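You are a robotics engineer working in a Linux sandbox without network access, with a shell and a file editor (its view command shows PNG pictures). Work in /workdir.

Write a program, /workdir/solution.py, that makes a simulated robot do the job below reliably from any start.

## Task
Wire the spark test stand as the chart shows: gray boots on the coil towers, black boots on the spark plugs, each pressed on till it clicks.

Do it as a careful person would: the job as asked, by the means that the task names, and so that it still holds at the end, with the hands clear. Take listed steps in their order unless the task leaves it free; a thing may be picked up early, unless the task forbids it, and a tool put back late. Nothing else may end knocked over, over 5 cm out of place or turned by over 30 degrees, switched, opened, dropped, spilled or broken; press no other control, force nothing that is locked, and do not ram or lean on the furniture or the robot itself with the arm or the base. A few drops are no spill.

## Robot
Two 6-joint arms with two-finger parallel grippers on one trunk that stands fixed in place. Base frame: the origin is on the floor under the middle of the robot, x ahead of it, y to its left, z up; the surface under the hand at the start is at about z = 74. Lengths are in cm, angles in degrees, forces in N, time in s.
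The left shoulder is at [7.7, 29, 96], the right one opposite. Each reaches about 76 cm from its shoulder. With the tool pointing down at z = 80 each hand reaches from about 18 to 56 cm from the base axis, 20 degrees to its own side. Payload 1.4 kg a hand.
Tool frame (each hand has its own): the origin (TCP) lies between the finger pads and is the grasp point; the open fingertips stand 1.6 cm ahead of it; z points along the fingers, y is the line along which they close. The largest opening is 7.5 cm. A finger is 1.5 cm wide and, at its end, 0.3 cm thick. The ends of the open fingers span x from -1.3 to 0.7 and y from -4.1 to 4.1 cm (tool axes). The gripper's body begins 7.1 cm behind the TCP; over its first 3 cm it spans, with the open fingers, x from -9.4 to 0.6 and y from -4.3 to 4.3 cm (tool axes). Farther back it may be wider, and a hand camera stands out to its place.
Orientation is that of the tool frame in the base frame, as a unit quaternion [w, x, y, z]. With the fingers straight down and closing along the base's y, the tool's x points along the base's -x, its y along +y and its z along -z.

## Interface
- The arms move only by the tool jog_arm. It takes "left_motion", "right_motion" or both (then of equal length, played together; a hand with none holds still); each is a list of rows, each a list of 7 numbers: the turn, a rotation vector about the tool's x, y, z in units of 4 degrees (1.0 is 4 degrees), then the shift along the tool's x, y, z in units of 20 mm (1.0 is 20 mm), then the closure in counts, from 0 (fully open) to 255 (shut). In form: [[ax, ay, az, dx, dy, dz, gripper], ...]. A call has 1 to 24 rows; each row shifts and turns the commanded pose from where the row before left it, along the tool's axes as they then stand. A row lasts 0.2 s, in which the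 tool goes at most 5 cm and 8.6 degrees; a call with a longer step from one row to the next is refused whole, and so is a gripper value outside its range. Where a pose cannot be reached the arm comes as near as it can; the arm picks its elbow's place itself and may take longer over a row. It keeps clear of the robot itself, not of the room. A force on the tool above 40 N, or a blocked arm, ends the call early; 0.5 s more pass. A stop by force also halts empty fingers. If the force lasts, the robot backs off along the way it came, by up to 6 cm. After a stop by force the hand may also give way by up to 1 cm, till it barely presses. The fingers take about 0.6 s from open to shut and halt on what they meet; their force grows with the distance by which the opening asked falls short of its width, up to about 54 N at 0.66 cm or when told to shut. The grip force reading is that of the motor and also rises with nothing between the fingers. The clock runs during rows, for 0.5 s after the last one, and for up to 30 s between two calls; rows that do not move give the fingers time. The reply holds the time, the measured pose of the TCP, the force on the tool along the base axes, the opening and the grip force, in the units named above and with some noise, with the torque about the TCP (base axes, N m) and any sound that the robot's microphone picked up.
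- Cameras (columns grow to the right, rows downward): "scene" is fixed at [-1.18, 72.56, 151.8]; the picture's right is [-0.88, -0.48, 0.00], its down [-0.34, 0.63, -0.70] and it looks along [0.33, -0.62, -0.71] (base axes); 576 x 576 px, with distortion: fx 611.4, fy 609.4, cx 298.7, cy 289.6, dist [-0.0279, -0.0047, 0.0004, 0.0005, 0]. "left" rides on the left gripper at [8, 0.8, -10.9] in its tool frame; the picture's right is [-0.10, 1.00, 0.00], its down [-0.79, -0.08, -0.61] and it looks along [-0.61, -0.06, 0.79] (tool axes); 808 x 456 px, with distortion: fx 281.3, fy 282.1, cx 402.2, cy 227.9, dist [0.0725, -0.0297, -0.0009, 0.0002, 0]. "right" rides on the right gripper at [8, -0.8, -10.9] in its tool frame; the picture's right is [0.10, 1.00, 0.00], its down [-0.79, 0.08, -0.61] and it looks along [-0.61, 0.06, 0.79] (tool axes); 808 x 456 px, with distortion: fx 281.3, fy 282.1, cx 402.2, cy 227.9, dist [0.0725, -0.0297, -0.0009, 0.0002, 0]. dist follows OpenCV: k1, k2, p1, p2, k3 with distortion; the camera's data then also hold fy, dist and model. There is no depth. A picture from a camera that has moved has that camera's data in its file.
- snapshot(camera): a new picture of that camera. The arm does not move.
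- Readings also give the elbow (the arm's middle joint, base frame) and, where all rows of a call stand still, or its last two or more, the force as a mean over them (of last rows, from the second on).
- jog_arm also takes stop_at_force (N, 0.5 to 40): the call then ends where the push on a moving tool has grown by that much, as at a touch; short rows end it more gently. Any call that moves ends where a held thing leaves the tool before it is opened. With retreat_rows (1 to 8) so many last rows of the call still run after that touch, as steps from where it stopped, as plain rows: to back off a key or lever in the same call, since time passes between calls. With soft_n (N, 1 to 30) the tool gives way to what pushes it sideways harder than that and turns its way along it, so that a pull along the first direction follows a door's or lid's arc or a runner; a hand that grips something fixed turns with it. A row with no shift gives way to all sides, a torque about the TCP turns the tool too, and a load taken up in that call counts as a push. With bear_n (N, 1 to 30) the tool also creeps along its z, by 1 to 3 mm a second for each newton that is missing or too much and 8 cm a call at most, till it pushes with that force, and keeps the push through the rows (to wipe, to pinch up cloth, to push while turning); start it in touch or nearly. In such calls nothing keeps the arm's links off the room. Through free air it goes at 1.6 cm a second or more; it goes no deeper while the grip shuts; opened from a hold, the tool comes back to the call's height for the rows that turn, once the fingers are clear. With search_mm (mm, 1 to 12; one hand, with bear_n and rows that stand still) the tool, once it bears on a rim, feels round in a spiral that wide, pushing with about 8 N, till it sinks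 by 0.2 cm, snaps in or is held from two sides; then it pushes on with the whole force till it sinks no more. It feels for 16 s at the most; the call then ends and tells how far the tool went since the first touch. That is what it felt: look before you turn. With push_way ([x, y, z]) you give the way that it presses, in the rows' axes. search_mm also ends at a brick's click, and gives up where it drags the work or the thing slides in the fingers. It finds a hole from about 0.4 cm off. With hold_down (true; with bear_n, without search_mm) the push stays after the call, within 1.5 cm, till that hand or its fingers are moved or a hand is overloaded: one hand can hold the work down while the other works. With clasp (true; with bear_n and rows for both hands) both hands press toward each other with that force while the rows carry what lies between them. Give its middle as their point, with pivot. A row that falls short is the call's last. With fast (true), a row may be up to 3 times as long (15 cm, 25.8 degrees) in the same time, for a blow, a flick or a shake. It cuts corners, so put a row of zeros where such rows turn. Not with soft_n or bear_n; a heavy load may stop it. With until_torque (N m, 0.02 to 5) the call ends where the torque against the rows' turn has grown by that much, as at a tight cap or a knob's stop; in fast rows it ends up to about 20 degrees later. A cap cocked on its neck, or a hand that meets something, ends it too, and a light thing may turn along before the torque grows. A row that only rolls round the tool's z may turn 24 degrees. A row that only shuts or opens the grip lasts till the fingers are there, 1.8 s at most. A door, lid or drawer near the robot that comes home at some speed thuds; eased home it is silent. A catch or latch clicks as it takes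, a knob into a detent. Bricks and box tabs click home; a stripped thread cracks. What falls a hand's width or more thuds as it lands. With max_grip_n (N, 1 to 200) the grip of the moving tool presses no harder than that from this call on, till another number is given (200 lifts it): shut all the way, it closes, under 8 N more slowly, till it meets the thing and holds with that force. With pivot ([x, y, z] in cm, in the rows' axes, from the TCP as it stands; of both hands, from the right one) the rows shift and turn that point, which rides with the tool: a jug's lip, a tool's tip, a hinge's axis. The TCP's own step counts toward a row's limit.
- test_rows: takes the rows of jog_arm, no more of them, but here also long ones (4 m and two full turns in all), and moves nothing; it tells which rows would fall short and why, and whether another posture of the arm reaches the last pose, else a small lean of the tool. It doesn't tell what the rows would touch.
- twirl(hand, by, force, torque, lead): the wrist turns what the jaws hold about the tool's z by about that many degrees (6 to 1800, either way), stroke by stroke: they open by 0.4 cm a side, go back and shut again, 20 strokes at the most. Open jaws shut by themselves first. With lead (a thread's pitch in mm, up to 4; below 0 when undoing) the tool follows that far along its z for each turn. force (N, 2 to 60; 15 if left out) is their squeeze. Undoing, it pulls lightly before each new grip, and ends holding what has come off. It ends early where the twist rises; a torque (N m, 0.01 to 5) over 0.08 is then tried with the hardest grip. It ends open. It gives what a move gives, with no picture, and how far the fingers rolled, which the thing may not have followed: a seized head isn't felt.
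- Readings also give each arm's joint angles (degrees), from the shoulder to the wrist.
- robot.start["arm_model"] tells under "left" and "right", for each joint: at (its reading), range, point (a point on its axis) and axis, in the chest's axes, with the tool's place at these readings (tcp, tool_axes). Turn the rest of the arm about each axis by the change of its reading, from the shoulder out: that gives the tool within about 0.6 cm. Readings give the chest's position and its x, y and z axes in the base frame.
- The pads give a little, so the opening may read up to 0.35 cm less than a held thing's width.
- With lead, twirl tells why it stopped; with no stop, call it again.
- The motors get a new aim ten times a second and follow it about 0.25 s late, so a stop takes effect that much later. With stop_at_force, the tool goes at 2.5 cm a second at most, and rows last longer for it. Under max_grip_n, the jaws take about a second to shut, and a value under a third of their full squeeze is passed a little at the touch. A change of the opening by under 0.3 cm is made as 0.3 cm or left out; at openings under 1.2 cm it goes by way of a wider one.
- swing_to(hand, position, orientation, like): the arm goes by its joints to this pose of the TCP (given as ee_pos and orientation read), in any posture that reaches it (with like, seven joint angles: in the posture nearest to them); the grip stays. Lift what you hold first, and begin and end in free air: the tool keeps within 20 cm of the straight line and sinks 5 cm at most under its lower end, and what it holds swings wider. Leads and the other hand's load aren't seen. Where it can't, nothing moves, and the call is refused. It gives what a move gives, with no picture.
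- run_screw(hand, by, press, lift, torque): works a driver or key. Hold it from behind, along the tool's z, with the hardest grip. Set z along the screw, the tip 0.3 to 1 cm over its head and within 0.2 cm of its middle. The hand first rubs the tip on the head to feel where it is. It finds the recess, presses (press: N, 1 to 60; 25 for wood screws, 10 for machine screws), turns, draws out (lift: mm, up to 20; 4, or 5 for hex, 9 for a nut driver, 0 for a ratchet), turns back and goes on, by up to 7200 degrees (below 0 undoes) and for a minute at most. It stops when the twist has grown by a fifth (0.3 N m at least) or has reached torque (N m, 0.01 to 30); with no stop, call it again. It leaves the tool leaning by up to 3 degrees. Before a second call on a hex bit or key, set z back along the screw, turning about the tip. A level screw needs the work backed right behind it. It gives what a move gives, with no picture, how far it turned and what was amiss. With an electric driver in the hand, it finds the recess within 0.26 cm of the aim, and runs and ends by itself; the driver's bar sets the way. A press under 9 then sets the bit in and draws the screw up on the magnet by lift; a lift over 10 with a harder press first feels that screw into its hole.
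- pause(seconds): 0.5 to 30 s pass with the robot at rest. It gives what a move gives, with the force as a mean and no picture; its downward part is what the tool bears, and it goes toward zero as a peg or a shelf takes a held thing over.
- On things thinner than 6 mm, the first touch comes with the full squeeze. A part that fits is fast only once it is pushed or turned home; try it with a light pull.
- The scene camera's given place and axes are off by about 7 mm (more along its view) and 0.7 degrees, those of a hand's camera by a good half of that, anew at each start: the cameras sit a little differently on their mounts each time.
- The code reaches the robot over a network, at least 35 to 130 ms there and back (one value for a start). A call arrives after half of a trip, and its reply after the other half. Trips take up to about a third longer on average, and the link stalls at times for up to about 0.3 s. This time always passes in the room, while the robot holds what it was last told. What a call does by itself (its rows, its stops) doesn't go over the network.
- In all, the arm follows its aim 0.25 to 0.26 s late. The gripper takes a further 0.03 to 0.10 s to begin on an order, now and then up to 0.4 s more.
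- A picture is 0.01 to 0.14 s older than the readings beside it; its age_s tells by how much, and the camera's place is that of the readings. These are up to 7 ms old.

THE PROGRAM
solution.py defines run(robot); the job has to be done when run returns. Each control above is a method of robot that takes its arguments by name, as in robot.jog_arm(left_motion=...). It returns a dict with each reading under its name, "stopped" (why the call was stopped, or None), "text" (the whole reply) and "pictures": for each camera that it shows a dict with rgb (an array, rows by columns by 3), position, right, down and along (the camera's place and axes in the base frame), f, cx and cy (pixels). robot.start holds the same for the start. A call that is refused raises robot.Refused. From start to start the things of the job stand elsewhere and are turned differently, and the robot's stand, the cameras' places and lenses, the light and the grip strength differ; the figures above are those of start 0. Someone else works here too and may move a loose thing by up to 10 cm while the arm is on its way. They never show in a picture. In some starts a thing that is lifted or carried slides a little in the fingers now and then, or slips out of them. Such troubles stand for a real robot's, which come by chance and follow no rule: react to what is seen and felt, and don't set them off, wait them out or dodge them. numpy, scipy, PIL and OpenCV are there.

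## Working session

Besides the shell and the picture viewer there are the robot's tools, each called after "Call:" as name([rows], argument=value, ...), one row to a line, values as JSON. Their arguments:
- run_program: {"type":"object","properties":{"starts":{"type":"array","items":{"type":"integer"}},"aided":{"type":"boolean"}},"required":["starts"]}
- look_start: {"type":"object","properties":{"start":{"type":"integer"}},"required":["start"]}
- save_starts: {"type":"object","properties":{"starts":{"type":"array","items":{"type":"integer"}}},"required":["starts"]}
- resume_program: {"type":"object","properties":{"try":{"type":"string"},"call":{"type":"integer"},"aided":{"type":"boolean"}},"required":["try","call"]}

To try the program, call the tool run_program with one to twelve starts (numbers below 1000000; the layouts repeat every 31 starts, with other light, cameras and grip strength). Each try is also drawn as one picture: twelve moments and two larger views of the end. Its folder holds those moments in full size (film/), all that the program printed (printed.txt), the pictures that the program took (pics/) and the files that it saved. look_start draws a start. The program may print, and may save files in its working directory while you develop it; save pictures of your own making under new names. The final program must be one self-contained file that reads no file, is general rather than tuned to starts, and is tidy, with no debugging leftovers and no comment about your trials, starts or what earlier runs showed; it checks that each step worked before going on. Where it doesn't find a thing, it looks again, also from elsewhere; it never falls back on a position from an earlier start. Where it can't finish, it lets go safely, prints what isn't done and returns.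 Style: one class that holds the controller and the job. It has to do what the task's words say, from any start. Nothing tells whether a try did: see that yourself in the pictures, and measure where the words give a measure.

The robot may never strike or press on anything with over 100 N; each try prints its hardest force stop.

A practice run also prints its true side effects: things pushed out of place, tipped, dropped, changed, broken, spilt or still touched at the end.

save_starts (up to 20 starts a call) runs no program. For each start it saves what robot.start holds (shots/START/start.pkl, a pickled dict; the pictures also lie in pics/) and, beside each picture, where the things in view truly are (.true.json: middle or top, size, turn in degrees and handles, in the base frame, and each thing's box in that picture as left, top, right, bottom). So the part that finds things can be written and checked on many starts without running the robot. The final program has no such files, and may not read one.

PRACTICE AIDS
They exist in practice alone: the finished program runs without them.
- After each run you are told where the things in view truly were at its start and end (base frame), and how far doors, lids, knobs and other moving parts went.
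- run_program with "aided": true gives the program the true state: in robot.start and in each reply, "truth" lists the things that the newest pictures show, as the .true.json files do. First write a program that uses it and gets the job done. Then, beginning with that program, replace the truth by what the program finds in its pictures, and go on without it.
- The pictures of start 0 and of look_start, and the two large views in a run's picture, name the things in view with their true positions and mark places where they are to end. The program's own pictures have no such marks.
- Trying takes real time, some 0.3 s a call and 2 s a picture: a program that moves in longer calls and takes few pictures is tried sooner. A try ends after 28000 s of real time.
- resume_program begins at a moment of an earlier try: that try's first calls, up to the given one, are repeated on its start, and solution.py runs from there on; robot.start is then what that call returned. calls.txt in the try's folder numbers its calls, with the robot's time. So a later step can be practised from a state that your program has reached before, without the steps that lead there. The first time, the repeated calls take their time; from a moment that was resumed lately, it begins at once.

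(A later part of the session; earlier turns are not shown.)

Call:
run_program(starts=[310,313,316,319,326,328,337,315,340,317])

```text
start 310: the program ran to its end; ended at 1450 s after 992 calls; force stops 0; side effects: none; picture: runs/031_start310/film.png
truly, at the start (base frame, cm): red ignition lead middle [35.6, 47.1, 74.8]; gray boot middle [29.0, 37.8, 75.0], turned 159.0 degrees; black boot middle [41.0, 36.8, 75.0], turned -153.0 degrees; red ignition lead middle [23.7, -25.0, 74.5]; gray boot middle [28.2, -15.9, 75.0], turned -18.0 degrees; black boot middle [31.8, -18.2, 74.9], turned 16.0 degrees; red ignition lead middle [33.8, 34.5, 74.5]; gray boot middle [29.6, 25.3, 75.0], turned 8.0 degrees; black boot middle [33.9, 23.9, 74.9], turned 2.0 degrees; red ignition lead middle [34.1, -30.3, 74.8]; gray boot middle [34.5, -20.2, 75.1], turned -85.0 degrees; black boot middle [30.1, -20.6, 76.1], turned -91.0 degrees; red ignition lead middle [42.6, 41.7, 74.5]; gray boot middle [45.4, 32.1, 75.1], turned 102.0 degrees; black boot middle [49.4, 33.7, 74.9], turned -158.0 degrees; red ignition lead middle [44.9, -23.4, 74.5]
truly, at the end (base frame, cm): red ignition lead middle [29.6, 18.4, 81.7]; gray boot middle [35.8, 23.0, 77.8], turned 96.0 degrees; black boot middle [41.6, 15.0, 84.4], turned 94.0 degrees; red ignition lead middle [30.3, 7.2, 82.8]; gray boot middle [35.8, 7.0, 77.8], turned 126.0 degrees; black boot middle [41.7, 11.0, 84.4], turned 90.0 degrees; red ignition lead middle [29.8, 6.9, 82.5]; gray boot middle [35.8, 11.0, 77.8], turned 44.0 degrees; black boot middle [41.7, 3.1, 84.4], turned 91.0 degrees; red ignition lead middle [29.9, 1.4, 82.1]; gray boot middle [35.8, -5.0, 77.8], turned -109.0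 degrees; black boot middle [41.7, 7.0, 84.4], turned 91.0 degrees; red ignition lead middle [30.0, 21.6, 81.4]; gray boot middle [35.8, 19.0, 77.8], turned 93.0 degrees; black boot middle [41.7, 19.0, 84.4], turned 94.0 degrees; red ignition lead middle [29.4, -0.9, 82.2]
move E 4: the arm was stopped on its way
move F F: the arm was stopped on its way
All leads are wired.
op 22 t 1450.3 real 2763 16 on

start 313: the program ran to its end; ended at 607 s after 379 calls; force stops 1, the hardest at 40 N; side effects: none; picture: runs/031_start313/film.png
truly, at the start (base frame, cm): red ignition lead middle [22.9, 21.6, 74.5]; gray boot middle [18.2, 12.7, 75.0], turned 11.0 degrees; black boot middle [22.3, 11.0, 74.9], turned 163.0 degrees; red ignition lead middle [32.1, -48.2, 74.5]; gray boot middle [24.2, -42.1, 75.0], turned 44.0 degrees; black boot middle [27.5, -38.5, 74.9], turned 55.0 degrees; red ignition lead middle [26.6, 12.2, 74.5]; gray boot middle [24.8, 2.1, 75.1], turned 51.0 degrees; black boot middle [29.3, 2.2, 74.9], turned 136.0 degrees; red ignition lead middle [41.6, -43.1, 74.9]; gray boot middle [36.2, -35.1, 75.0], turned -140.0 degrees; black boot middle [37.8, -33.6, 74.9], turned -144.0 degrees; red ignition lead middle [54.5, 17.3, 74.5]; gray boot middle [49.7, 8.4, 75.0], turned 46.0 degrees; black boot middle [53.9, 6.7, 74.9], turned -10.0 degrees; red ignition lead middle [51.3, -39.2, 74.5]
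truly, at the end (base frame, cm): red ignition lead middle [20.5, 20.1, 74.5]; black boot middle [14.9, 11.3, 74.9], turned -46.0 degrees; red ignition lead middle [19.5, -19.1, 75.5]; gray boot middle [30.8, -17.0, 77.8], turned -162.0 degrees; black boot middle [25.5, -29.2, 74.9], turned 46.0 degrees; red ignition lead middle [24.2, -4.2, 81.1]; gray boot middle [30.8, -9.0, 77.8], turned 169.0 degrees; black boot middle [36.0, -5.0, 84.3], turned 108.0 degrees; red ignition lead middle [41.6, -43.0, 74.9]; gray boot middle [36.2, -35.0, 75.0], turned -140.0 degrees; black boot middle [37.9, -33.5, 74.9], turned -144.0 degrees; red ignition lead middle [54.5, 17.3, 74.5]; gray boot middle [49.7, 8.4, 75.0], turned 46.0 degrees; black boot middle [53.9, 6.7, 74.9], turned -10.0 degrees; red ignition lead middle [24.6, -10.7, 82.7]; gray boot middle [30.8, -13.0, 77.8], turned -44.0 degrees
move F F: the boot isn't where it was seen
move F 5: the arm was stopped on its way
move F 5: the arm was stopped on its way
take_off F: the arm was stopped on its way
take_off F: the arm was stopped on its way
move F 5: the arm was stopped on its way
move F 5: the arm was stopped on its way
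op 9 t 606.6 real 1089 5 on

start 316: the program ran to its end; ended at 1378 s after 976 calls; force stops 0; side effects: none; picture: runs/031_start316/film.png
truly, at the start (base frame, cm): red ignition lead middle [26.2, 24.0, 74.5]; gray boot middle [27.8, 14.1, 75.0], turned -160.0 degrees; black boot middle [32.1, 15.3, 74.9], turned -160.0 degrees; red ignition lead middle [38.5, -30.2, 74.5]; gray boot middle [31.9, -22.5, 75.0], turned 46.0 degrees; black boot middle [35.5, -20.0, 74.9], turned 64.0 degrees; red ignition lead middle [43.8, 32.1, 74.5]; gray boot middle [40.6, 22.6, 75.0], turned 20.0 degrees; black boot middle [44.9, 21.6, 74.9], turned 100.0 degrees; red ignition lead middle [46.7, -41.2, 74.5]; gray boot middle [44.3, -31.6, 75.0], turned 4.0 degrees; black boot middle [47.5, -30.6, 74.9], turned 107.0 degrees; red ignition lead middle [53.5, 27.7, 74.5]; gray boot middle [51.4, 17.8, 75.0], turned 26.0 degrees; black boot middle [55.8, 17.3, 74.9], turned 107.0 degrees; red ignition lead middle [60.2, -33.6, 74.5]
truly, at the end (base frame, cm): red ignition lead middle [34.7, -8.6, 82.5]; gray boot middle [40.8, -4.0, 77.8], turned -67.0 degrees; black boot middle [46.7, -12.0, 84.4], turned 92.0 degrees; red ignition lead middle [35.3, -7.9, 82.7]; gray boot middle [40.8, -8.0, 77.8], turned -114.0 degrees; black boot middle [46.7, -4.0, 84.4], turned 89.0 degrees; red ignition lead middle [34.3, 5.3, 82.2]; gray boot middle [40.8, 0.0, 77.8], turned 87.0 degrees; black boot middle [46.7, 8.0, 84.4], turned 92.0 degrees; red ignition lead middle [34.4, -15.8, 82.2]; gray boot middle [40.8, -12.0, 77.8], turned -104.0 degrees; black boot middle [46.7, -16.0, 84.4], turned 87.0 degrees; red ignition lead middle [34.7, 6.1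, 81.9]; gray boot middle [40.8, 4.0, 77.8], turned 84.0 degrees; black boot middle [46.7, 4.0, 84.4], turned 92.0 degrees; red ignition lead middle [34.4, -19.6, 82.3]
move H H: the fingers missed the cable
move H H: the fingers missed the cable
All leads are wired.
op 22 t 1377.5 real 2554 16 on

start 319: the program ran to its end; ended at 1358 s after 958 calls; force stops 0; side effects: none; picture: runs/031_start319/film.png
truly, at the start (base frame, cm): red ignition lead middle [33.1, 27.9, 74.5]; gray boot middle [35.1, 18.0, 75.0], turned 50.0 degrees; black boot middle [39.3, 19.4, 74.9], turned 130.0 degrees; red ignition lead middle [37.6, -30.6, 76.3]; gray boot middle [35.3, -21.2, 75.1], turned 11.0 degrees; black boot middle [37.1, -20.3, 75.4], turned 2.0 degrees; red ignition lead middle [50.5, 38.9, 74.5]; gray boot middle [47.1, 29.4, 75.0], turned 19.0 degrees; black boot middle [51.4, 28.4, 74.9], turned 100.0 degrees; red ignition lead middle [40.9, -23.0, 74.5]; gray boot middle [38.9, -13.0, 75.0], turned 32.0 degrees; black boot middle [43.3, -12.7, 74.9], turned 32.0 degrees; red ignition lead middle [61.7, 33.3, 74.5]; gray boot middle [60.8, 23.2, 75.0], turned 32.0 degrees; black boot middle [65.3, 23.3, 74.9], turned 117.0 degrees; red ignition lead middle [55.6, -28.8, 74.5]
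truly, at the end (base frame, cm): red ignition lead middle [39.9, 2.1, 82.5]; gray boot middle [45.8, 6.0, 77.8], turned -23.0 degrees; black boot middle [51.7, -1.9, 84.4], turned 90.0 degrees; red ignition lead middle [39.9, -3.6, 82.1]; gray boot middle [45.8, -10.0, 77.8], turned -165.0 degrees; black boot middle [51.7, 2.0, 84.4], turned 91.0 degrees; red ignition lead middle [39.3, 15.4, 82.1]; gray boot middle [45.8, 10.0, 77.8], turned 89.0 degrees; black boot middle [51.7, 18.0, 84.3], turned 96.0 degrees; red ignition lead middle [39.4, -5.8, 82.3]; gray boot middle [45.8, -2.0, 77.8], turned -169.0 degrees; black boot middle [51.7, -6.0, 84.4], turned 87.0 degrees; red ignition lead middle [39.7, 13.1, 81.8]; gray boot middle [45.8, 18.0, 77.8], turned 91.0 degrees; black boot middle [51.7, 10.0, 84.4], turned 90.0 degrees; red ignition lead middle [40.3, 2.5, 82.9]
All leads are wired.
op 20 t 1358.4 real 2529 16 on

start 326: the program ran to its end; ended at 1726 s after 1128 calls; force stops 0; side effects: none; picture: runs/031_start326/film.png
truly, at the start (base frame, cm): red ignition lead middle [27.8, 46.6, 74.5]; gray boot middle [21.0, 39.2, 75.1], turned 2.0 degrees; black boot middle [22.8, 37.7, 74.9], turned -41.0 degrees; red ignition lead middle [24.5, -31.1, 74.5]; gray boot middle [23.5, -21.0, 75.1], turned 124.0 degrees; black boot middle [28.0, -21.1, 74.9], turned 74.0 degrees; red ignition lead middle [37.1, 41.6, 74.9]; gray boot middle [37.1, 31.9, 75.0], turned -8.0 degrees; black boot middle [39.3, 31.8, 74.9], turned -4.0 degrees; red ignition lead middle [25.7, -18.5, 75.1]; gray boot middle [22.7, -9.1, 75.1], turned 94.0 degrees; black boot middle [27.1, -8.2, 74.9], turned 156.0 degrees; red ignition lead middle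 [46.4, 35.0, 74.5]; gray boot middle [47.5, 26.7, 75.0], turned 2.0 degrees; black boot middle [51.9, 25.8, 74.9], turned 154.0 degrees; red ignition lead middle [44.2, -22.8, 74.5]
truly, at the end (base frame, cm): red ignition lead middle [24.9, 6.2, 82.0]; gray boot middle [30.8, 11.0, 77.8], turned 100.0 degrees; black boot middle [36.7, 3.0, 84.4], turned 93.0 degrees; red ignition lead middle [24.4, -1.0, 82.1]; gray boot middle [30.8, 3.0, 77.8], turned 164.0 degrees; black boot middle [36.7, -1.0, 84.4], turned 87.0 degrees; red ignition lead middle [24.6, 21.0, 81.6]; gray boot middle [30.8, 19.0, 77.8], turned 93.0 degrees; black boot middle [36.7, 19.0, 84.4], turned 91.0 degrees; red ignition lead middle [24.8, 8.1, 82.0]; gray boot middle [30.8, 7.0, 77.8], turned -106.0 degrees; black boot middle [36.7, 11.0, 84.4], turned 88.0 degrees; red ignition lead middle [25.3, 16.8, 79.9]; gray boot middle [30.8, 23.0, 77.8], turned 86.0 degrees; black boot middle [36.7, 15.0, 84.4], turned 159.0 degrees; red ignition lead middle [24.8, 1.6, 81.9]
move D D: the fingers didn't get down beside the boot
move D D: the fingers didn't get down beside the boot
All leads are wired.
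op 22 t 1725.7 real 3565 16 on

start 328: the program ran to its end; ended at 1582 s after 1071 calls; force stops 0; side effects: none; picture: runs/031_start328/film.png
truly, at the start (base frame, cm): red ignition lead middle [26.5, 37.0, 74.5]; gray boot middle [23.3, 27.4, 75.0], turned 20.0 degrees; black boot middle [27.6, 26.5, 74.9], turned 101.0 degrees; red ignition lead middle [32.9, -32.0, 74.5]; gray boot middle [28.3, -22.9, 75.0], turned 48.0 degrees; black boot middle [31.7, -21.7, 74.9], turned -161.0 degrees; red ignition lead middle [34.5, 24.1, 74.5]; gray boot middle [27.6, 16.7, 75.0], turned -5.0 degrees; black boot middle [31.2, 14.0, 74.9], turned 76.0 degrees; red ignition lead middle [46.3, -35.8, 75.0]; gray boot middle [45.0, -26.1, 75.8], turned -15.0 degrees; black boot middle [43.2, -25.9, 74.8], turned 6.0 degrees; red ignition lead middle [52.4, 35.2, 74.5]; gray boot middle [46.0, 27.3, 75.0], turned 2.0 degrees; black boot middle [49.7, 24.9, 74.9], turned 2.0 degrees; red ignition lead middle [48.6, -34.0, 75.1]
truly, at the end (base frame, cm): red ignition lead middle [29.3, 10.2, 82.5]; gray boot middle [35.8, 5.0, 77.8], turned 81.0 degrees; black boot middle [41.7, 13.0, 84.4], turned 93.0 degrees; red ignition lead middle [30.3, -2.8, 82.8]; gray boot middle [35.8, -3.0, 77.8], turned 113.0 degrees; black boot middle [41.7, 1.0, 84.4], turned 90.0 degrees; red ignition lead middle [29.7, -3.5, 82.6]; gray boot middle [35.8, 1.0, 77.8], turned -66.0 degrees; black boot middle [41.7, -6.9, 84.4], turned 92.0 degrees; red ignition lead middle [29.7, -8.6, 82.2]; gray boot middle [35.7, -15.0, 77.8], turned -98.0 degrees; black boot middle [41.7, -3.1, 84.4], turned 97.0 degrees; red ignition lead middle [29.7, 7.8, 81.9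]; gray boot middle [35.7, 12.9, 77.8], turned 82.0 degrees; black boot middle [41.7, 5.0, 84.4], turned 94.0 degrees; red ignition lead middle [29.3, -14.6, 82.2]
move F F: the fingers didn't get down beside the boot
move F F: the fingers didn't get down beside the boot
All leads are wired.
op 22 t 1581.6 real 3136 16 on

start 337: the program ran to its end; ended at 1395 s after 789 calls; force stops 2, the hardest at 40 N; side effects: none; picture: runs/031_start337/film.png
truly, at the start (base frame, cm): red ignition lead middle [21.8, 24.8, 74.5]; gray boot middle [23.7, 14.9, 75.0], turned -168.0 degrees; black boot middle [28.0, 16.2, 74.9], turned -158.0 degrees; red ignition lead middle [26.8, -38.6, 74.5]; gray boot middle [25.4, -28.6, 75.0], turned 13.0 degrees; black boot middle [29.9, -28.5, 74.9], turned 20.0 degrees; red ignition lead middle [35.8, 30.9, 74.5]; gray boot middle [36.2, 20.8, 75.0], turned 40.0 degrees; black boot middle [40.5, 21.5, 74.9], turned 121.0 degrees; red ignition lead middle [41.5, -39.3, 74.9]; gray boot middle [35.4, -32.2, 75.1], turned 17.0 degrees; black boot middle [36.6, -30.2, 74.9], turned 25.0 degrees; red ignition lead middle [57.5, 25.4, 74.5]; gray boot middle [59.4, 17.3, 75.0], turned 4.0 degrees; black boot middle [63.8, 16.7, 74.9], turned 172.0 degrees; red ignition lead middle [43.9, -39.4, 75.4]
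truly, at the end (base frame, cm): red ignition lead middle [29.7, -3.6, 82.8]; gray boot middle [35.8, 1.0, 77.8], turned -16.0 degrees; black boot middle [41.7, -7.0, 84.4], turned 92.0 degrees; red ignition lead middle [30.3, -2.9, 82.9]; gray boot middle [35.8, -3.0, 77.8], turned -123.0 degrees; black boot middle [41.7, 1.0, 84.4], turned 88.0 degrees; red ignition lead middle [25.1, -17.5, 76.1]; gray boot middle [35.8, -15.0, 77.8], turned -34.0 degrees; black boot middle [33.6, -24.8, 74.8], turned 66.0 degrees; red ignition lead middle [29.8, -17.7, 81.3]; gray boot middle [34.2, -26.7, 76.0], turned 14.0 degrees; black boot middle [41.7, -15.0, 84.3], turned 94.0 degrees; red ignition lead middle [57.5, 25.4, 74.5]; gray boot middle [59.4, 17.3, 75.0], turned 4.0 degrees; black boot middle [63.8, 16.7, 74.9], turned 172.0 degrees; red ignition lead middle [26.5, -13.5, 80.8]
move D 3: the arm was stopped on its way
move G 6: the cable isn't where it was seen
move H H: the arm was stopped on its way
move H 5: the black boot wasn't found
move H 5: the black boot wasn't found
move H 5: the black boot wasn't found
move H 5: the black boot wasn't found
op 18 t 1395.4 real 2632 9 on

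start 315: the program ran to its end; ended at 1320 s after 947 calls; force stops 0; side effects: none; picture: runs/031_start315/film.png
truly, at the start (base frame, cm): red ignition lead middle [32.3, 19.7, 74.7]; gray boot middle [25.6, 11.8, 75.0], turned -20.0 degrees; black boot middle [29.5, 9.8, 74.9], turned -11.0 degrees; red ignition lead middle [33.2, -31.2, 74.5]; gray boot middle [28.3, -22.3, 75.0], turned 34.0 degrees; black boot middle [32.4, -20.6, 74.9], turned 41.0 degrees; red ignition lead middle [34.4, 27.9, 74.5]; gray boot middle [28.1, 20.0, 75.0], turned 0.0 degrees; black boot middle [31.9, 17.6, 74.9], turned 80.0 degrees; red ignition lead middle [41.4, -36.5, 74.5]; gray boot middle [38.1, -27.0, 75.0], turned 24.0 degrees; black boot middle [42.4, -26.0, 74.9], turned 32.0 degrees; red ignition lead middle [59.0, 24.6, 76.1]; gray boot middle [52.9, 16.8, 75.0], turned -13.0 degrees; black boot middle [57.0, 14.5, 74.9], turned -2.0 degrees; red ignition lead middle [48.4, -35.3, 74.5]
truly, at the end (base frame, cm): red ignition lead middle [29.8, -3.1, 82.9]; gray boot middle [35.8, 1.0, 77.8], turned 84.0 degrees; black boot middle [41.7, -7.0, 84.4], turned 92.0 degrees; red ignition lead middle [30.2, -2.3, 82.7]; gray boot middle [35.8, -3.0, 77.8], turned -112.0 degrees; black boot middle [41.7, 1.0, 84.4], turned 85.0 degrees; red ignition lead middle [29.3, 10.1, 82.5]; gray boot middle [35.8, 5.0, 77.8], turned 87.0 degrees; black boot middle [41.7, 13.0, 84.4], turned 92.0 degrees; red ignition lead middle [29.4, -10.9, 82.2]; gray boot middle [35.8, -7.0, 77.8], turned -154.0 degrees; black boot middle [41.7, -11.0, 84.4], turned 83.0 degrees; red ignition lead middle [29.8, 10.8, 82.6]; gray boot middle [35.7, 9.0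, 77.8], turned -92.0 degrees; black boot middle [41.7, 9.0, 84.4], turned -102.0 degrees; red ignition lead middle [29.3, -14.7, 82.2]
move H H: the boot isn't where it was seen
All leads are wired.
op 21 t 1320.4 real 2560 16 on

start 340: the program ran to its end; ended at 1617 s after 1030 calls; force stops 0; side effects: none; picture: runs/031_start340/film.png
truly, at the start (base frame, cm): red ignition lead middle [24.6, 30.6, 74.5]; gray boot middle [25.8, 20.6, 75.0], turned 45.0 degrees; black boot middle [30.2, 21.6, 74.9], turned -170.0 degrees; red ignition lead middle [33.2, -40.0, 74.5]; gray boot middle [27.3, -31.8, 75.0], turned 42.0 degrees; black boot middle [31.2, -29.6, 74.9], turned 35.0 degrees; red ignition lead middle [34.6, 19.6, 74.5]; gray boot middle [28.7, 11.2, 75.0], turned -2.0 degrees; black boot middle [32.7, 9.4, 74.9], turned 76.0 degrees; red ignition lead middle [30.7, -31.1, 74.7]; gray boot middle [25.2, -22.2, 75.1], turned 40.0 degrees; black boot middle [29.6, -21.3, 74.9], turned 21.0 degrees; red ignition lead middle [53.6, 30.7, 74.7]; gray boot middle [44.4, 26.1, 75.2], turned -119.0 degrees; black boot middle [48.7, 20.9, 74.9], turned -11.0 degrees; red ignition lead middle [57.3, -31.4, 75.8]
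truly, at the end (base frame, cm): red ignition lead middle [29.2, 5.5, 81.7]; gray boot middle [35.8, 0.0, 77.8], turned 82.0 degrees; black boot middle [41.7, 8.0, 84.4], turned 97.0 degrees; red ignition lead middle [29.4, -19.6, 82.4]; gray boot middle [35.8, -16.0, 77.8], turned -170.0 degrees; black boot middle [41.7, -20.0, 84.4], turned 87.0 degrees; red ignition lead middle [30.3, -8.0, 83.2]; gray boot middle [35.8, -4.0, 77.8], turned 82.0 degrees; black boot middle [41.7, -12.0, 84.4], turned 91.0 degrees; red ignition lead middle [30.3, -8.3, 83.1]; gray boot middle [35.8, -8.0, 77.8], turned -93.0 degrees; black boot middle [41.7, -4.0, 84.4], turned 87.0 degrees; red ignition lead middle [14.3, 10.5, 5.6]; red ignition lead middle [29.4, -15.5, 82.3]; gray boot middle [35.8, -12.0, 77.8], turned 83.0 degrees; black boot middle [41.7, -16.0, 84.4], turned 86.0 degrees
move A A: no loose lead was found
move A A: no loose lead was found
move A A: no loose lead was found
move A A: no loose lead was found
move A A: no loose lead was found
move A A: no loose lead was found
move A 3: the gray boot isn't on its tower
op 24 t 1616.8 real 3594 14 on

start 317: the program ran to its end; ended at 1313 s after 941 calls; force stops 0; side effects: none; picture: runs/031_start317/film.png
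truly, at the start (base frame, cm): red ignition lead middle [39.3, 27.5, 75.1]; gray boot middle [33.9, 18.9, 75.1], turned 128.0 degrees; black boot middle [38.0, 17.1, 74.9], turned 146.0 degrees; red ignition lead middle [37.3, -23.2, 74.5]; gray boot middle [31.1, -15.7, 75.0], turned 52.0 degrees; black boot middle [34.4, -12.8, 74.9], turned 90.0 degrees; red ignition lead middle [39.8, 38.7, 74.5]; gray boot middle [40.7, 28.6, 75.1], turned 60.0 degrees; black boot middle [45.1, 29.5, 74.9], turned 106.0 degrees; red ignition lead middle [42.8, -36.6, 74.5]; gray boot middle [42.3, -26.6, 75.0], turned 165.0 degrees; black boot middle [46.7, -26.8, 74.9], turned 15.0 degrees; red ignition lead middle [48.0, 33.5, 74.5]; gray boot middle [50.9, 23.8, 75.0], turned 57.0 degrees; black boot middle [55.0, 25.5, 74.9], turned 75.0 degrees; red ignition lead middle [60.0, -28.5, 74.5]
truly, at the end (base frame, cm): red ignition lead middle [35.5, -1.5, 82.8]; gray boot middle [40.8, 1.0, 77.8], turned -73.0 degrees; black boot middle [46.7, -7.0, 84.4], turned 91.0 degrees; red ignition lead middle [34.4, -0.7, 82.3]; gray boot middle [40.8, -3.0, 77.8], turned -112.0 degrees; black boot middle [46.7, 1.0, 84.4], turned 90.0 degrees; red ignition lead middle [34.5, 10.5, 81.4]; gray boot middle [40.8, 5.0, 77.8], turned 89.0 degrees; black boot middle [46.7, 13.0, 84.4], turned 94.0 degrees; red ignition lead middle [34.4, -11.0, 82.1]; gray boot middle [40.8, -7.0, 77.8], turned -125.0 degrees; black boot middle [46.7, -11.0, 84.4], turned 84.0 degrees; red ignition lead middle [34.5, 11.2, 81.5]; gray boot middle [40.8, 9.0, 77.8], turned 87.0 degrees; black boot middle [46.7, 9.1, 84.4], turned 92.0 degrees; red ignition lead middle [34.8, -8.1, 81.7]
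move E E: the boot isn't where it was seen
All leads are wired.
op 21 t 1312.8 real 2624 16 on
```

```bash
cd /workdir; for s in 310 313 337; do echo "=== $s"; grep -n "== op\|#\|!!" runs/031_start$s/log.txt | grep -v "heard: snap" | cut -c1-330 | grep -B4 -A1 "NOTE" ; done
```

```text
=== 310
161:    # LEAD look 33 g[ -7.89 -24.87   1.06] yaw55 up-1 m1.04 wing -1 ends 2 others 3
206:== op 3 E->4 c163 t272 real 557
212:    # BLACK look 41 b[-3.03 -8.71  1.04] yaw-10 up0 m1.04
224:      !! call 177 None ["right hand out of reach, approached as far as the arm can: row 2 (row 2: the arm would meet the robot's body; short by 1.6 cm and 0.0 degrees)"]
226:    # NOTE c177 look 44 the arm was stopped on its way
227:      !! call 178 None ["right hand out of reach, approached as far as the arm can: row 1 (row 1: the arm would meet the robot's body; short by 1.9 cm and 0.0 degrees)"]
--
262:    # BLACK look 49 b[ -3.07 -10.86   1.01] yaw-25 up0 m1.04
305:== op 5 F->F c242 t385 real 715
318:    # LEAD look 59 g[  9.88 -21.77   0.89] yaw68 up1 m1.01 wing -1 ends 2 others 2
334:      !! call 263 None ["right hand out of reach, approached as far as the arm can: row 16 (row 16: the arm would meet the robot's body; short by 0.4 cm and 0.0 degrees)"]
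336:    # NOTE c263 look 62 the arm was stopped on its way
337:      !! call 264 None ["right hand out of reach, approached as far as the arm can: row 1 (row 1: the arm would meet the robot's body; short by 2.3 cm and 0.0 degrees)"]
=== 313
251:    # BLACK look 43 b[ -3.65 -12.29   0.9 ] yaw-33 up-1 m1.04
295:== op 4 F->F c228 t356 real 670
308:    # LEAD look 53 g[  4.54 -24.62   0.95] yaw149 up2 m0.74 wing -1 ends 2 others 2
310:    # PINCHPLAN cost 0.67 [ 10.63 -37.2    1.66] y-46 l0 p-0
315:    # NOTE c240 look 54 the boot isn't where it was seen
318:== op 5 F->F c242 t388 real 706
--
431:      !! call 322 stopped in row 2 (right hand): the force on the tool changed by as much as was asked; the commanded pose now lies on the row's line, as far along as the tool got ["stopped in row 2 (right hand): the force on the tool changed by as much as was asked; the commanded pose now lies on the row's line, as far alon
436:      !! swing 331
442:    # BLACK look 76 b[ -4.54 -16.99   0.82] yaw-38 up-1 m1.04
455:      !! call 345 stopped in row 10 (right hand): the held thing left the tool; the commanded pose is now the measured one ['stopped in row 10 (right hand): the held thing left the tool; the commanded pose is now the measured one']
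457:    # NOTE c345 look 79 the arm was stopped on its way
460:== op 7 F->5 c348 t566 real 1026
--
478:    # PINCH look 82
482:      !! call 359 stopped in row 2 (right hand): the force on the tool changed by as much as was asked; the commanded pose now lies on the row's line, as far along as the tool got ["stopped in row 2 (right hand): the force on the tool changed by as much as was asked; the commanded pose now lies on the row's line, as far alon
486:      !! call 366 None ["right hand out of reach, approached as far as the arm can: row 2 (row 2: the arm would meet the robot's body; short by 0.7 cm and 0.0 degrees)"]
488:      !! call 367 None ["right hand out of reach, approached as far as the arm can: row 1 (row 1: the arm would meet the robot's body; short by 1.8 cm and 0.0 degrees)"]
489:    # NOTE c367 look 82 the arm was stopped on its way
490:      !! call 368 None ["right hand out of reach, approached as far as the arm can: row 1 (row 1: the arm would meet the robot's body; short by 1.3 cm and 0.0 degrees)"]
492:      !! call 369 None ["right hand out of reach, approached as far as the arm can: row 1 (row 1: the arm would meet the robot's body; short by 0.9 cm and 0.0 degrees)"]
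495:      !! call 370 None ["right hand out of reach, approached as far as the arm can: row 1 (row 1: the arm would meet the robot's body; short by 1.8 cm and 0.0 degrees)"]
496:    # NOTE c370 look 82 the arm was stopped on its way
497:      !! call 371 None ["right hand out of reach, approached as far as the arm can: row 1 (row 1: the arm would meet the robot's body; short by 1.4 cm and 0.0 degrees)"]
499:      !! call 372 None ["right hand out of reach, approached as far as the arm can: row 1 (row 1: the arm would meet the robot's body; short by 1.0 cm and 0.0 degrees)"]
502:      !! call 373 None ["right hand out of reach, approached as far as the arm can: row 1 (row 1: the arm would meet the robot's body; short by 1.8 cm and 0.0 degrees)"]
503:    # NOTE c373 look 82 the arm was stopped on its way
504:      !! call 374 None ["right hand out of reach, approached as far as the arm can: row 1 (row 1: the arm would meet the robot's body; short by 1.2 cm and 0.0 degrees)"]
506:      !! call 375 None ["right hand out of reach, approached as far as the arm can: row 1 (row 1: the arm would meet the robot's body; short by 1.0 cm and 0.0 degrees)"]
508:== op 8 F->5 c375 t603 real 1085
509:      !! call 376 None ["right hand out of reach, approached as far as the arm can: row 1 (row 1: the arm would meet the robot's body; short by 1.9 cm and 0.0 degrees)"]
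510:    # NOTE c376 look 82 the arm was stopped on its way
511:      !! call 377 None ["right hand out of reach, approached as far as the arm can: row 1 (row 1: the arm would meet the robot's body; short by 1.2 cm and 0.0 degrees)"]
513:      !! call 378 None ["right hand out of reach, approached as far as the arm can: row 1 (row 1: the arm would meet the robot's body; short by 1.0 cm and 0.0 degrees)"]
515:== op 9 F->5 c378 t606 real 1088
516:      !! call 379 None ["right hand out of reach, approached as far as the arm can: row 1 (row 1: the arm would meet the robot's body; short by 1.9 cm and 0.0 degrees)"]
517:    # NOTE c379 look 82 the arm was stopped on its way
=== 337
24:    # LEAD look 8 g[-12.24  15.96   1.28] yaw-62 up3 m1.04 wing 1 ends 2 others 3
68:== op 1 D->3 c56 t91 real 181
74:    # BLACK look 16 b[-3.09  8.72  1.14] yaw17 up2 m1.03
87:      !! call 71 stopped in row 6 (left hand): the held thing left the tool; the commanded pose is now the measured one ['stopped in row 6 (left hand): the held thing left the tool; the commanded pose is now the measured one']
89:    # NOTE c71 look 19 the arm was stopped on its way
92:== op 2 D->3 c74 t118 real 226
--
533:== op 8 G->6 c446 t614 real 1225
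539:    # BLACK look 85 b[ -1.75 -12.98   0.81] yaw-44 up-1 m1.03
549:    # DRAW b[ -1.75 -12.98   0.81] yaw-44 up-1 m1.03 (-1, -4, 0) right 3.73 [-5.19 -9.66  1.97] y-26 l-8 p17
550:    # PINCH look 86
553:    # NOTE c453 look 86 the cable isn't where it was seen
556:== op 9 G->6 c456 t636 real 1262
--
659:    # LEAD look 110 g[ 0.07 21.81  0.98] yaw-74 up1 m1.00 wing 1 ends 2 others 2
660:    # PINCHPLAN cost 0.65 [-3.78 35.16  1.66] y-91 l0 p-0
673:    # LAY (-1, -1.3)
676:      !! call 556 None ["left hand out of reach, approached as far as the arm can: row 9 (row 9: the arm would meet the robot's body; short by 1.3 cm and 0.0 degrees)"]
678:    # NOTE c556 look 113 the arm was stopped on its way
679:      !! call 557 None ["left hand out of reach, approached as far as the arm can: row 1 (row 1: the arm would meet the robot's body; short by 1.8 cm and 0.0 degrees)"]
--
742:== op 12 G->8 c609 t921 real 1769
795:== op 13 F->7 c654 t968 real 1884
842:== op 14 D->6 c695 t1009 real 1957
890:== op 15 H->5 c734 t1050 real 2053
906:    # NOTE c746 look 145 the black boot wasn't found
909:== op 16 H->5 c749 t1133 real 2186
925:    # NOTE c761 look 151 the black boot wasn't found
928:== op 17 H->5 c763 t1224 real 2333
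944:    # NOTE c775 look 157 the black boot wasn't found
947:== op 18 H->5 c777 t1319 real 2489
963:    # NOTE c789 look 163 the black boot wasn't found
```

```bash
cd /workdir; sed -n 212,232p runs/031_start310/log.txt | cut -c1-260; echo; sed -n 318,345p runs/031_start310/log.txt | cut -c1-260; echo; sed -n 425,495p runs/031_start313/log.txt | cut -c1-260
```

```text
    # BLACK look 41 b[-3.03 -8.71  1.04] yaw-10 up0 m1.04
    plan b[-3.03 -8.71  1.04] yaw-10 up0 m1.04 -> right cost 0.13 grip [2.74 0.   0.85] y-0 l0 p22 cpu 0.4
    plan b[-3.03 -8.71  1.04] yaw-10 up0 m1.04 -> right cost 0.13 grip [2.74 0.   0.85] y-0 l0 p22 cpu 0.4
    travel c169 t288 r [-2.89 -8.73  6.9 ] y-10 l0 p22 err [-0.07  0.01  0.1 ] q [ 53.  29. 106.  28. 108.  62.]
    look 42 c170 r share 0.85 at [-2.85 -8.75  6.94] y-9 l-0 p22 corr [ 0.11 -0.03 -0.06] [-0.06  0.1  -0.07] gap 2.92 cpu 2.5
    plan b[-3.01 -8.58  0.98] yaw-9 up2 m1.02 -> right cost 0.22 grip [2.37 0.   0.8 ] y-0 l0 p27 cpu 0.2
    reach c172 [-3.34 -8.53  3.97] y-9 l0 p29 [-0.11  0.07  0.1 ] [ 0.04  0.04 -0.1 ] F [-1.7, -1.3, 0.4]
    look 43 c173 r share 0.88 at [-3.24 -8.48  3.75] y-9 l0 p29 corr [ 0.06  0.01 -0.11] [0.05 0.01 0.15] gap 2.92 cpu 1.7
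    reach c174 [-3.18 -8.47  1.75] y-6 l0 p30 [-0.02 -0.01 -0.01] F [-0.9, -2.5, 0.9]
    look 44 c175 r share 0.75 at [-3.1  -8.48  1.73] y-7 l0 p30 corr [ 0.1   0.01 -0.  ] [0.08 0.03 0.01] gap 2.92 cpu 2.2
    boot b[-2.79 -8.63  0.75] yaw-9 up0 m1.04 
    squeeze gap 1.66 53.6
      !! call 177 None ["right hand out of reach, approached as far as the arm can: row 2 (row 2: the arm would meet the robot's body; short by 1.6 cm and 0.0 degrees)"]
    follow c177 [-3.13 -8.55  3.89] y-6 l0 p30 F [1.3, 0.2, -2.0] gap 1.66
    # NOTE c177 look 44 the arm was stopped on its way
      !! call 178 None ["right hand out of reach, approached as far as the arm can: row 1 (row 1: the arm would meet the robot's body; short by 1.9 cm and 0.0 degrees)"]
      !! call 180 None ["right hand out of reach, approached as far as the arm can: row 1 (row 1: the arm would meet the robot's body; short by 1.2 cm and 0.0 degrees)"]
    reach c180 [-4.37 -8.42  6.06] y-6 l0 p30 [ 1.26 -0.14 -2.15] F [0.2, 1.1, -1.7]
    reach c181 [-3.11 -8.56  6.92] y-6 l0 p30 [-0.12  0.    0.02] F [0.7, 1.0, -1.6]
== op 4 E->4 c181 t300 real 598
      !! swing 183

    # LEAD look 59 g[  9.88 -21.77   0.89] yaw68 up1 m1.01 wing -1 ends 2 others 2
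    plan g[  9.88 -21.77   0.89] yaw68 up1 m1.01 -> right cost 0.61 grip [2.3  0.   0.74] y-0 l0 p32 cpu 0.2
    plan g[  9.88 -21.77   0.89] yaw68 up1 m1.01 -> right cost 0.61 grip [2.3  0.   0.74] y-0 l0 p32 cpu 0.1
    travel c252 t410 r [  9.91 -21.69   6.64] y68 l0 p33 err [0.01 0.13 0.27] q [ 19.  28. 112.  12.  64. -43.]
    look 60 c253 r share 0.88 at [  9.94 -21.41   7.01] y68 l-0 p33 corr [0.02 0.15 0.1 ] [ 0.04 -0.25  0.03] gap 3.26 cpu 1.4
    plan g[  9.84 -21.86   0.98] yaw68 up-1 m0.95 -> right cost 1.47 grip [2.23 0.   0.66] y-0 l0 p38 cpu 0.1
    reach c255 [  9.9  -21.71   3.85] y68 l0 p37 [-0.02 -0.01  0.19] [ 0.01 -0.06 -0.05] F [-2.7, 0.3, 1.1]
    look 61 c256 r share 0.63 at [  9.89 -21.58   3.8 ] y68 l-0 p37 corr [-0.02  0.19  0.01] [-0.27  0.01 -0.03] gap 3.26 cpu 1.4
    reach c257 [  9.84 -21.83   1.71] y68 l0 p37 [-0.14  0.02  0.04] F [-5.4, -0.6, 1.6]
    look 62 c258 r share 0.76 at [  9.81 -21.79   1.77] y68 l0 p37 corr [0.1  0.02 0.02] [ 0.17 -0.03  0.07] gap 3.26 cpu 1.7
    boot g[  9.76 -22.04   1.06] yaw68 up-1 m1.01 
    squeeze gap 1.22 54.2
    follow c260 [  9.77 -21.62   5.65] y68 l0 p37 F [-3.2, -0.1, -1.3] gap 1.22
    follow c261 [ -5.97 -25.69  24.72] y57 l0 p38 F [2.3, 0.5, 0.5] gap 1.26
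    travel c261 t422 r [ -5.87 -25.8   24.72] y57 l0 p38 err [-0.1   0.11  0.01] q [ 21. -27. 127.  42.  67. -27.]
    follow c262 [-5.57 -9.57 10.05] y36 l0 p39 F [0.1, 0.7, 1.5] gap 1.22
      !! call 263 None ["right hand out of reach, approached as far as the arm can: row 16 (row 16: the arm would meet the robot's body; short by 0.4 cm and 0.0 degrees)"]
    follow c263 [-3.02 -5.47  8.86] y-0 l-22 p38 F [-2.5, -7.6, 1.7] gap 1.22
    # NOTE c263 look 62 the arm was stopped on its way
      !! call 264 None ["right hand out of reach, approached as far as the arm can: row 1 (row 1: the arm would meet the robot's body; short by 2.3 cm and 0.0 degrees)"]
    reach c266 [-4.59 -4.76 10.71] y-0 l-22 p38 [ 0.03  0.03 -0.1 ] F [1.0, 2.8, -1.2]
    reach c267 [-4.56 -4.72 13.61] y0 l-22 p38 [-0.    0.08 -0.07] F [0.9, -1.5, -0.9]
== op 6 F->F c267 t434 real 801
      !! swing 269
    travel c269 t440 r [ -4.6  -26.18  16.29] y90 l0 p-0 err [ 0.03 -0.02  0.01] q [ 36.   5. 116.  53.  89. -52.]
    look 63 c270 r share 0.71 at [ -4.69 -26.02  16.15] y90 l-0 p-0 corr [-0.12  0.17 -0.14] [0.08 0.05 0.2 ] gap 3.22 cpu 2.5
    travel c271 t444 r [ 15.4  -26.18  16.29] y90 l0 p-0 err [ 0.18 -0.01  0.05] q [ 21.  46.  56.  72.  88. -66.]
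    look 64 c272 r share 0.90 at [ 15.12 -26.03  16.34] y90 l-1 p1 corr [-0.47  0.16  0.  ] [ 0.22 -0.19  0.35] gap 3.22 cpu 1.7

    plan b[ -5.54 -15.26   0.88] yaw-25 up0 m0.00 -> right cost 0.24 grip [3.17 0.   1.01] y-0 l0 p-4 cpu 0.3
    # DRAW b[ -3.04 -15.26   0.85] yaw-25 up-0 m1.04 (-2.5, 0, 0) right 0.03 [ -7.36 -13.21   1.76] y-25 l0 p-7
    # PINCH look 74
    travel c318 t523 r [ -7.36 -13.21   5.76] y-25 l0 p-7 err [-0.02  0.03  0.21] q [  9.  11. 140.  34.  89.  33.]
    look 74 c319 r share 0.82 at [ -7.32 -13.25   5.97] y-25 l0 p-7 corr [ 0.06 -0.08  0.01] [-0.03 -0.33  0.  ] gap 2.13 cpu 2.8
    reach c321 [ -7.36 -13.21   2.56] y-25 l0 p-7 [-0.2   0.11  0.39] [-0.04  0.04 -0.01] F [-1.3, 0.9, 1.9]
      !! call 322 stopped in row 2 (right hand): the force on the tool changed by as much as was asked; the commanded pose now lies on the row's line, as far along as the tool got ["stopped in row 2 (right hand): the force on the tool changed by as much as was
    squeeze gap 0.53 57.0
    follow c325 [ -7.36 -13.34   4.07] y-25 l1 p-6 F [1.5, 1.1, -1.6] gap 0.53
    reach c328 [ -9.71 -13.66   5.4 ] y-26 l1 p-6 [-0.08 -0.07 -0.14] F [-0.4, 1.6, -2.5]
    reach c329 [ -9.8  -13.73   8.26] y-26 l1 p-6 [ 0.05  0.06 -0.14] F [0.8, -0.1, -1.6]
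      !! swing 331
    travel c331 t538 r [ -3.47 -12.03  12.61] y-0 l0 p-0 err [ 0.01 -0.03  0.04] q [ 17.   4. 126.  48.  93.  15.]
    look 75 c332 r share 0.84 at [ -3.45 -12.07  12.67] y-0 l0 p0 corr [ 0.01 -0.01  0.02] [-0.12 -0.04 -0.09] gap 3.23 cpu 2.1
    travel c333 t544 r [ -4.57 -15.06  12.61] y60 l0 p-0 err [ 0.04 -0.13  0.17] q [ 21.  -2. 133.  48.  93. -41.]
    look 76 c334 r share 0.89 at [ -4.56 -15.24  12.86] y60 l0 p0 corr [-0.03 -0.05  0.08] [0.16 0.02 0.17] gap 3.23 cpu 2.2
    loose b[ -4.54 -16.99   0.82] yaw-38 up-1 m1.04; g[-18.76  -2.71   0.97] yaw179 up-1 m0.83; b[-18.73  -6.65   0.71] yaw144 up-3 m0.71; b[ 1.97 13.5   0.9 ] yaw73 up1 m0.60
    # BLACK look 76 b[ -4.54 -16.99   0.82] yaw-38 up-1 m1.04
    plan b[ -4.54 -16.99   0.82] yaw-38 up-1 m1.04 -> right cost 0.14 grip [3.01 0.   0.98] y-0 l0 p5 cpu 0.2
    plan b[ -4.54 -16.99   0.82] yaw-38 up-1 m1.04 -> right cost 0.14 grip [3.01 0.   0.98] y-0 l0 p5 cpu 0.3
    travel c336 t552 r [ -4.1  -17.33   6.79] y-38 l0 p4 err [-0.02  0.21  0.08] q [  1.   4. 142.  30.  96.  37.]
    look 77 c337 r share 0.86 at [ -4.1  -17.13   6.89] y-38 l0 p4 corr [ 0.03 -0.    0.01] [ 0.11 -0.36 -0.1 ] gap 2.93 cpu 3.0
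    plan b[ -4.57 -16.98   0.87] yaw-38 up-2 m1.04 -> right cost 0.14 grip [3.01 0.   0.98] y-0 l0 p5 cpu 0.1
    reach c339 [ -4.16 -17.29   4.03] y-38 l-0 p3 [-0.15 -0.02 -0.08] [ 0.02  0.02 -0.05] F [-3.7, -0.7, 0.5]
    look 78 c340 r share 0.90 at [ -4.1  -17.33   3.96] y-38 l-0 p3 corr [ 0.04 -0.06 -0.03] [-0.    0.04 -0.11] gap 2.93 cpu 1.6
    reach c341 [ -4.21 -17.25   1.84] y-38 l0 p3 [ 0.14  0.05 -0.04] F [-0.2, -0.7, 2.4]
    look 79 c342 r share 0.98 at [ -4.06 -17.23   1.79] y-38 l-0 p3 corr [ 0.02 -0.03 -0.01] [-0.04  0.   -0.02] gap 2.93 cpu 2.0
    boot b[ -4.59 -16.96   0.9 ] yaw-38 up-2 m1.04 
    squeeze gap 1.63 57.3
    follow c344 [ -4.07 -17.17   5.66] y-38 l-0 p3 F [-0.7, -0.8, -2.1] gap 1.63
      !! call 345 stopped in row 10 (right hand): the held thing left the tool; the commanded pose is now the measured one ['stopped in row 10 (right hand): the held thing left the tool; the commanded pose is now the measured one']
    follow c345 [ 1.45 -7.9  15.1 ] y-13 l0 p4 F [-0.2, 0.2, -0.7] gap 0.0
    # NOTE c345 look 79 the arm was stopped on its way
    reach c347 [ 1.28 -7.88 17.58] y-13 l0 p4 [-0.08  0.01 -0.08] F [1.2, -0.5, -1.4]
    reach c348 [ 1.2  -7.87 20.5 ] y-12 l0 p4 [-0.01 -0.06 -0.19] F [0.6, 0.1, -1.5]
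== op 7 F->5 c348 t566 real 1026
      !! swing 350
    travel c350 t568 r [ -3.47 -12.03  12.61] y-0 l0 p-0 err [ 0.04  0.01 -0.04] q [ 17.   5. 126.  48.  93.  15.]
    look 80 c351 r share 0.80 at [ -3.46 -12.03  12.57] y-0 l-0 p-0 corr [-0.02 -0.    0.  ] [-0.15  0.07 -0.13] gap 3.19 cpu 1.8
    travel c352 t574 r [ -4.57 -15.06  12.61] y60 l0 p-0 err [-0.09  0.05 -0.03] q [ 21.  -2. 133.  48.  93. -40.]
    look 81 c353 r share 0.83 at [ -4.69 -15.11  12.64] y60 l0 p0 corr [-0.03 -0.1   0.07] [ 0.14 -0.06  0.01] gap 3.19 cpu 1.9
    loose b[ -0.82 -13.17   1.29] yaw-10 up-2 m0.95; g[-18.57  -8.73   1.14] yaw157 up3 m0.81; g[-18.76  -5.32   0.92] yaw-168 up-1 m0.66; g[7.89 9.15 0.9 ] yaw-53 up-3 m-0.18
    # BLACK look 81 b[ -0.82 -13.17   1.29] yaw-10 up-2 m0.95
    plan b[ -0.82 -13.17   1.29] yaw-10 up-2 m0.95 -> right cost 3.37 grip [1.98 0.   0.93] y-0 l0 p13 cpu 0.7
    plan b[ -3.32 -13.17   0.88] yaw-10 up0 m0.00 -> right cost 1.09 grip [ 2.11 -0.12  0.97] y0 l7 p5 cpu 0.3
    plan b[ -4.82 -13.17   0.88] yaw-10 up0 m0.00 -> right cost 0.26 grip [ 2.78 -0.12  0.99] y-0 l7 p1 cpu 0.3
    plan b[ -4.82 -10.17   0.88] yaw-10 up0 m0.00 -> right cost 0.38 grip [2.78 0.   1.  ] y-0 l0 p1 cpu 0.4
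    plan b[ -4.82 -16.17   0.88] yaw-10 up0 m0.00 -> right cost 0.19 grip [ 3.08 -0.12  0.99] y-0 l7 p1 cpu 0.3
    plan b[-1.82 -9.17  0.88] yaw-10 up0 m0.00 -> right cost 5.38 grip [2.88 0.   0.93] y-0 l0 p13 cpu 0.3
    plan b[ -1.82 -17.17   0.88] yaw-10 up0 m0.00 -> right cost 1.55 grip [ 2.18 -0.24  0.97] y-0 l14 p1 cpu 0.3
    plan b[ -6.82 -13.17   0.88] yaw-10 up0 m0.00 -> right cost 0.50 grip [3.17 0.12 1.  ] y-0 l-7 p-4 cpu 0.3
    plan b[ -4.82 -16.17   0.88] yaw-10 up0 m0.00 -> right cost 0.19 grip [ 3.08 -0.12  0.99] y-0 l7 p1 cpu 0.3
    # DRAW b[ -0.82 -13.17   1.29] yaw-10 up-2 m0.95 (-4, -3, 0) right 0.13 [ -5.53 -12.31   1.88] y-10 l8 p-4
    # PINCH look 82
    travel c355 t583 r [ -5.53 -12.31   5.88] y-10 l8 p-4 err [ 0.06 -0.19  0.24] q [ 10.  11. 139.  30.  84.  18.]
    look 82 c356 r share 0.85 at [ -5.43 -12.46   6.17] y-10 l8 p-4 corr [0.03 0.04 0.05] [-0.13  0.1   0.03] gap 2.09 cpu 2.8
    reach c358 [ -5.51 -12.22   2.68] y-10 l8 p-4 [-0.13 -0.2   0.04] [ 0.01  0.07 -0.04] F [0.7, -0.7, 0.6]
      !! call 359 stopped in row 2 (right hand): the force on the tool changed by as much as was asked; the commanded pose now lies on the row's line, as far along as the tool got ["stopped in row 2 (right hand): the force on the tool changed by as much as was
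    squeeze gap 0.53 56.6
    follow c362 [ -5.56 -12.12   4.18] y-11 l8 p-4 F [1.0, -0.2, -3.0] gap 0.53
    reach c365 [ -9.39 -15.44   5.52] y-11 l8 p-4 [ 0.03 -0.   -0.05] F [1.6, 0.1, -3.5]
      !! call 366 None ["right hand out of reach, approached as far as the arm can: row 2 (row 2: the arm would meet the robot's body; short by 0.7 cm and 0.0 degrees)"]
    reach c366 [ -9.36 -15.44   8.47] y-11 l8 p-4 [ 0.02 -0.07 -1.84] F [0.5, 0.3, -1.9]
      !! call 367 None ["right hand out of reach, approached as far as the arm can: row 1 (row 1: the arm would meet the robot's body; short by 1.8 cm and 0.0 degrees)"]
    # NOTE c367 look 82 the arm was stopped on its way
      !! call 368 None ["right hand out of reach, approached as far as the arm can: row 1 (row 1: the arm would meet the robot's body; short by 1.3 cm and 0.0 degrees)"]
    reach c368 [ -9.17 -15.88   9.19] y-11 l8 p-4 [-0.08  0.37 -2.47] F [-0.4, -0.5, -0.7]
      !! call 369 None ["right hand out of reach, approached as far as the arm can: row 1 (row 1: the arm would meet the robot's body; short by 0.9 cm and 0.0 degrees)"]
    reach c369 [ -9.26 -15.51   9.72] y-10 l8 p-4 [ 0.01 -0.   -3.  ] F [-0.1, 0.4, -0.8]
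    plan g[-0.39 -6.    3.76] yaw0 up0 m0.00 -> right cost 0.29 grip [1.75 0.   0.96] y-0 l0 p9 cpu 0.1
      !! call 370 None ["right hand out of reach, approached as far as the arm can: row 1 (row 1: the arm would meet the robot's body; short by 1.8 cm and 0.0 degrees)"]
```

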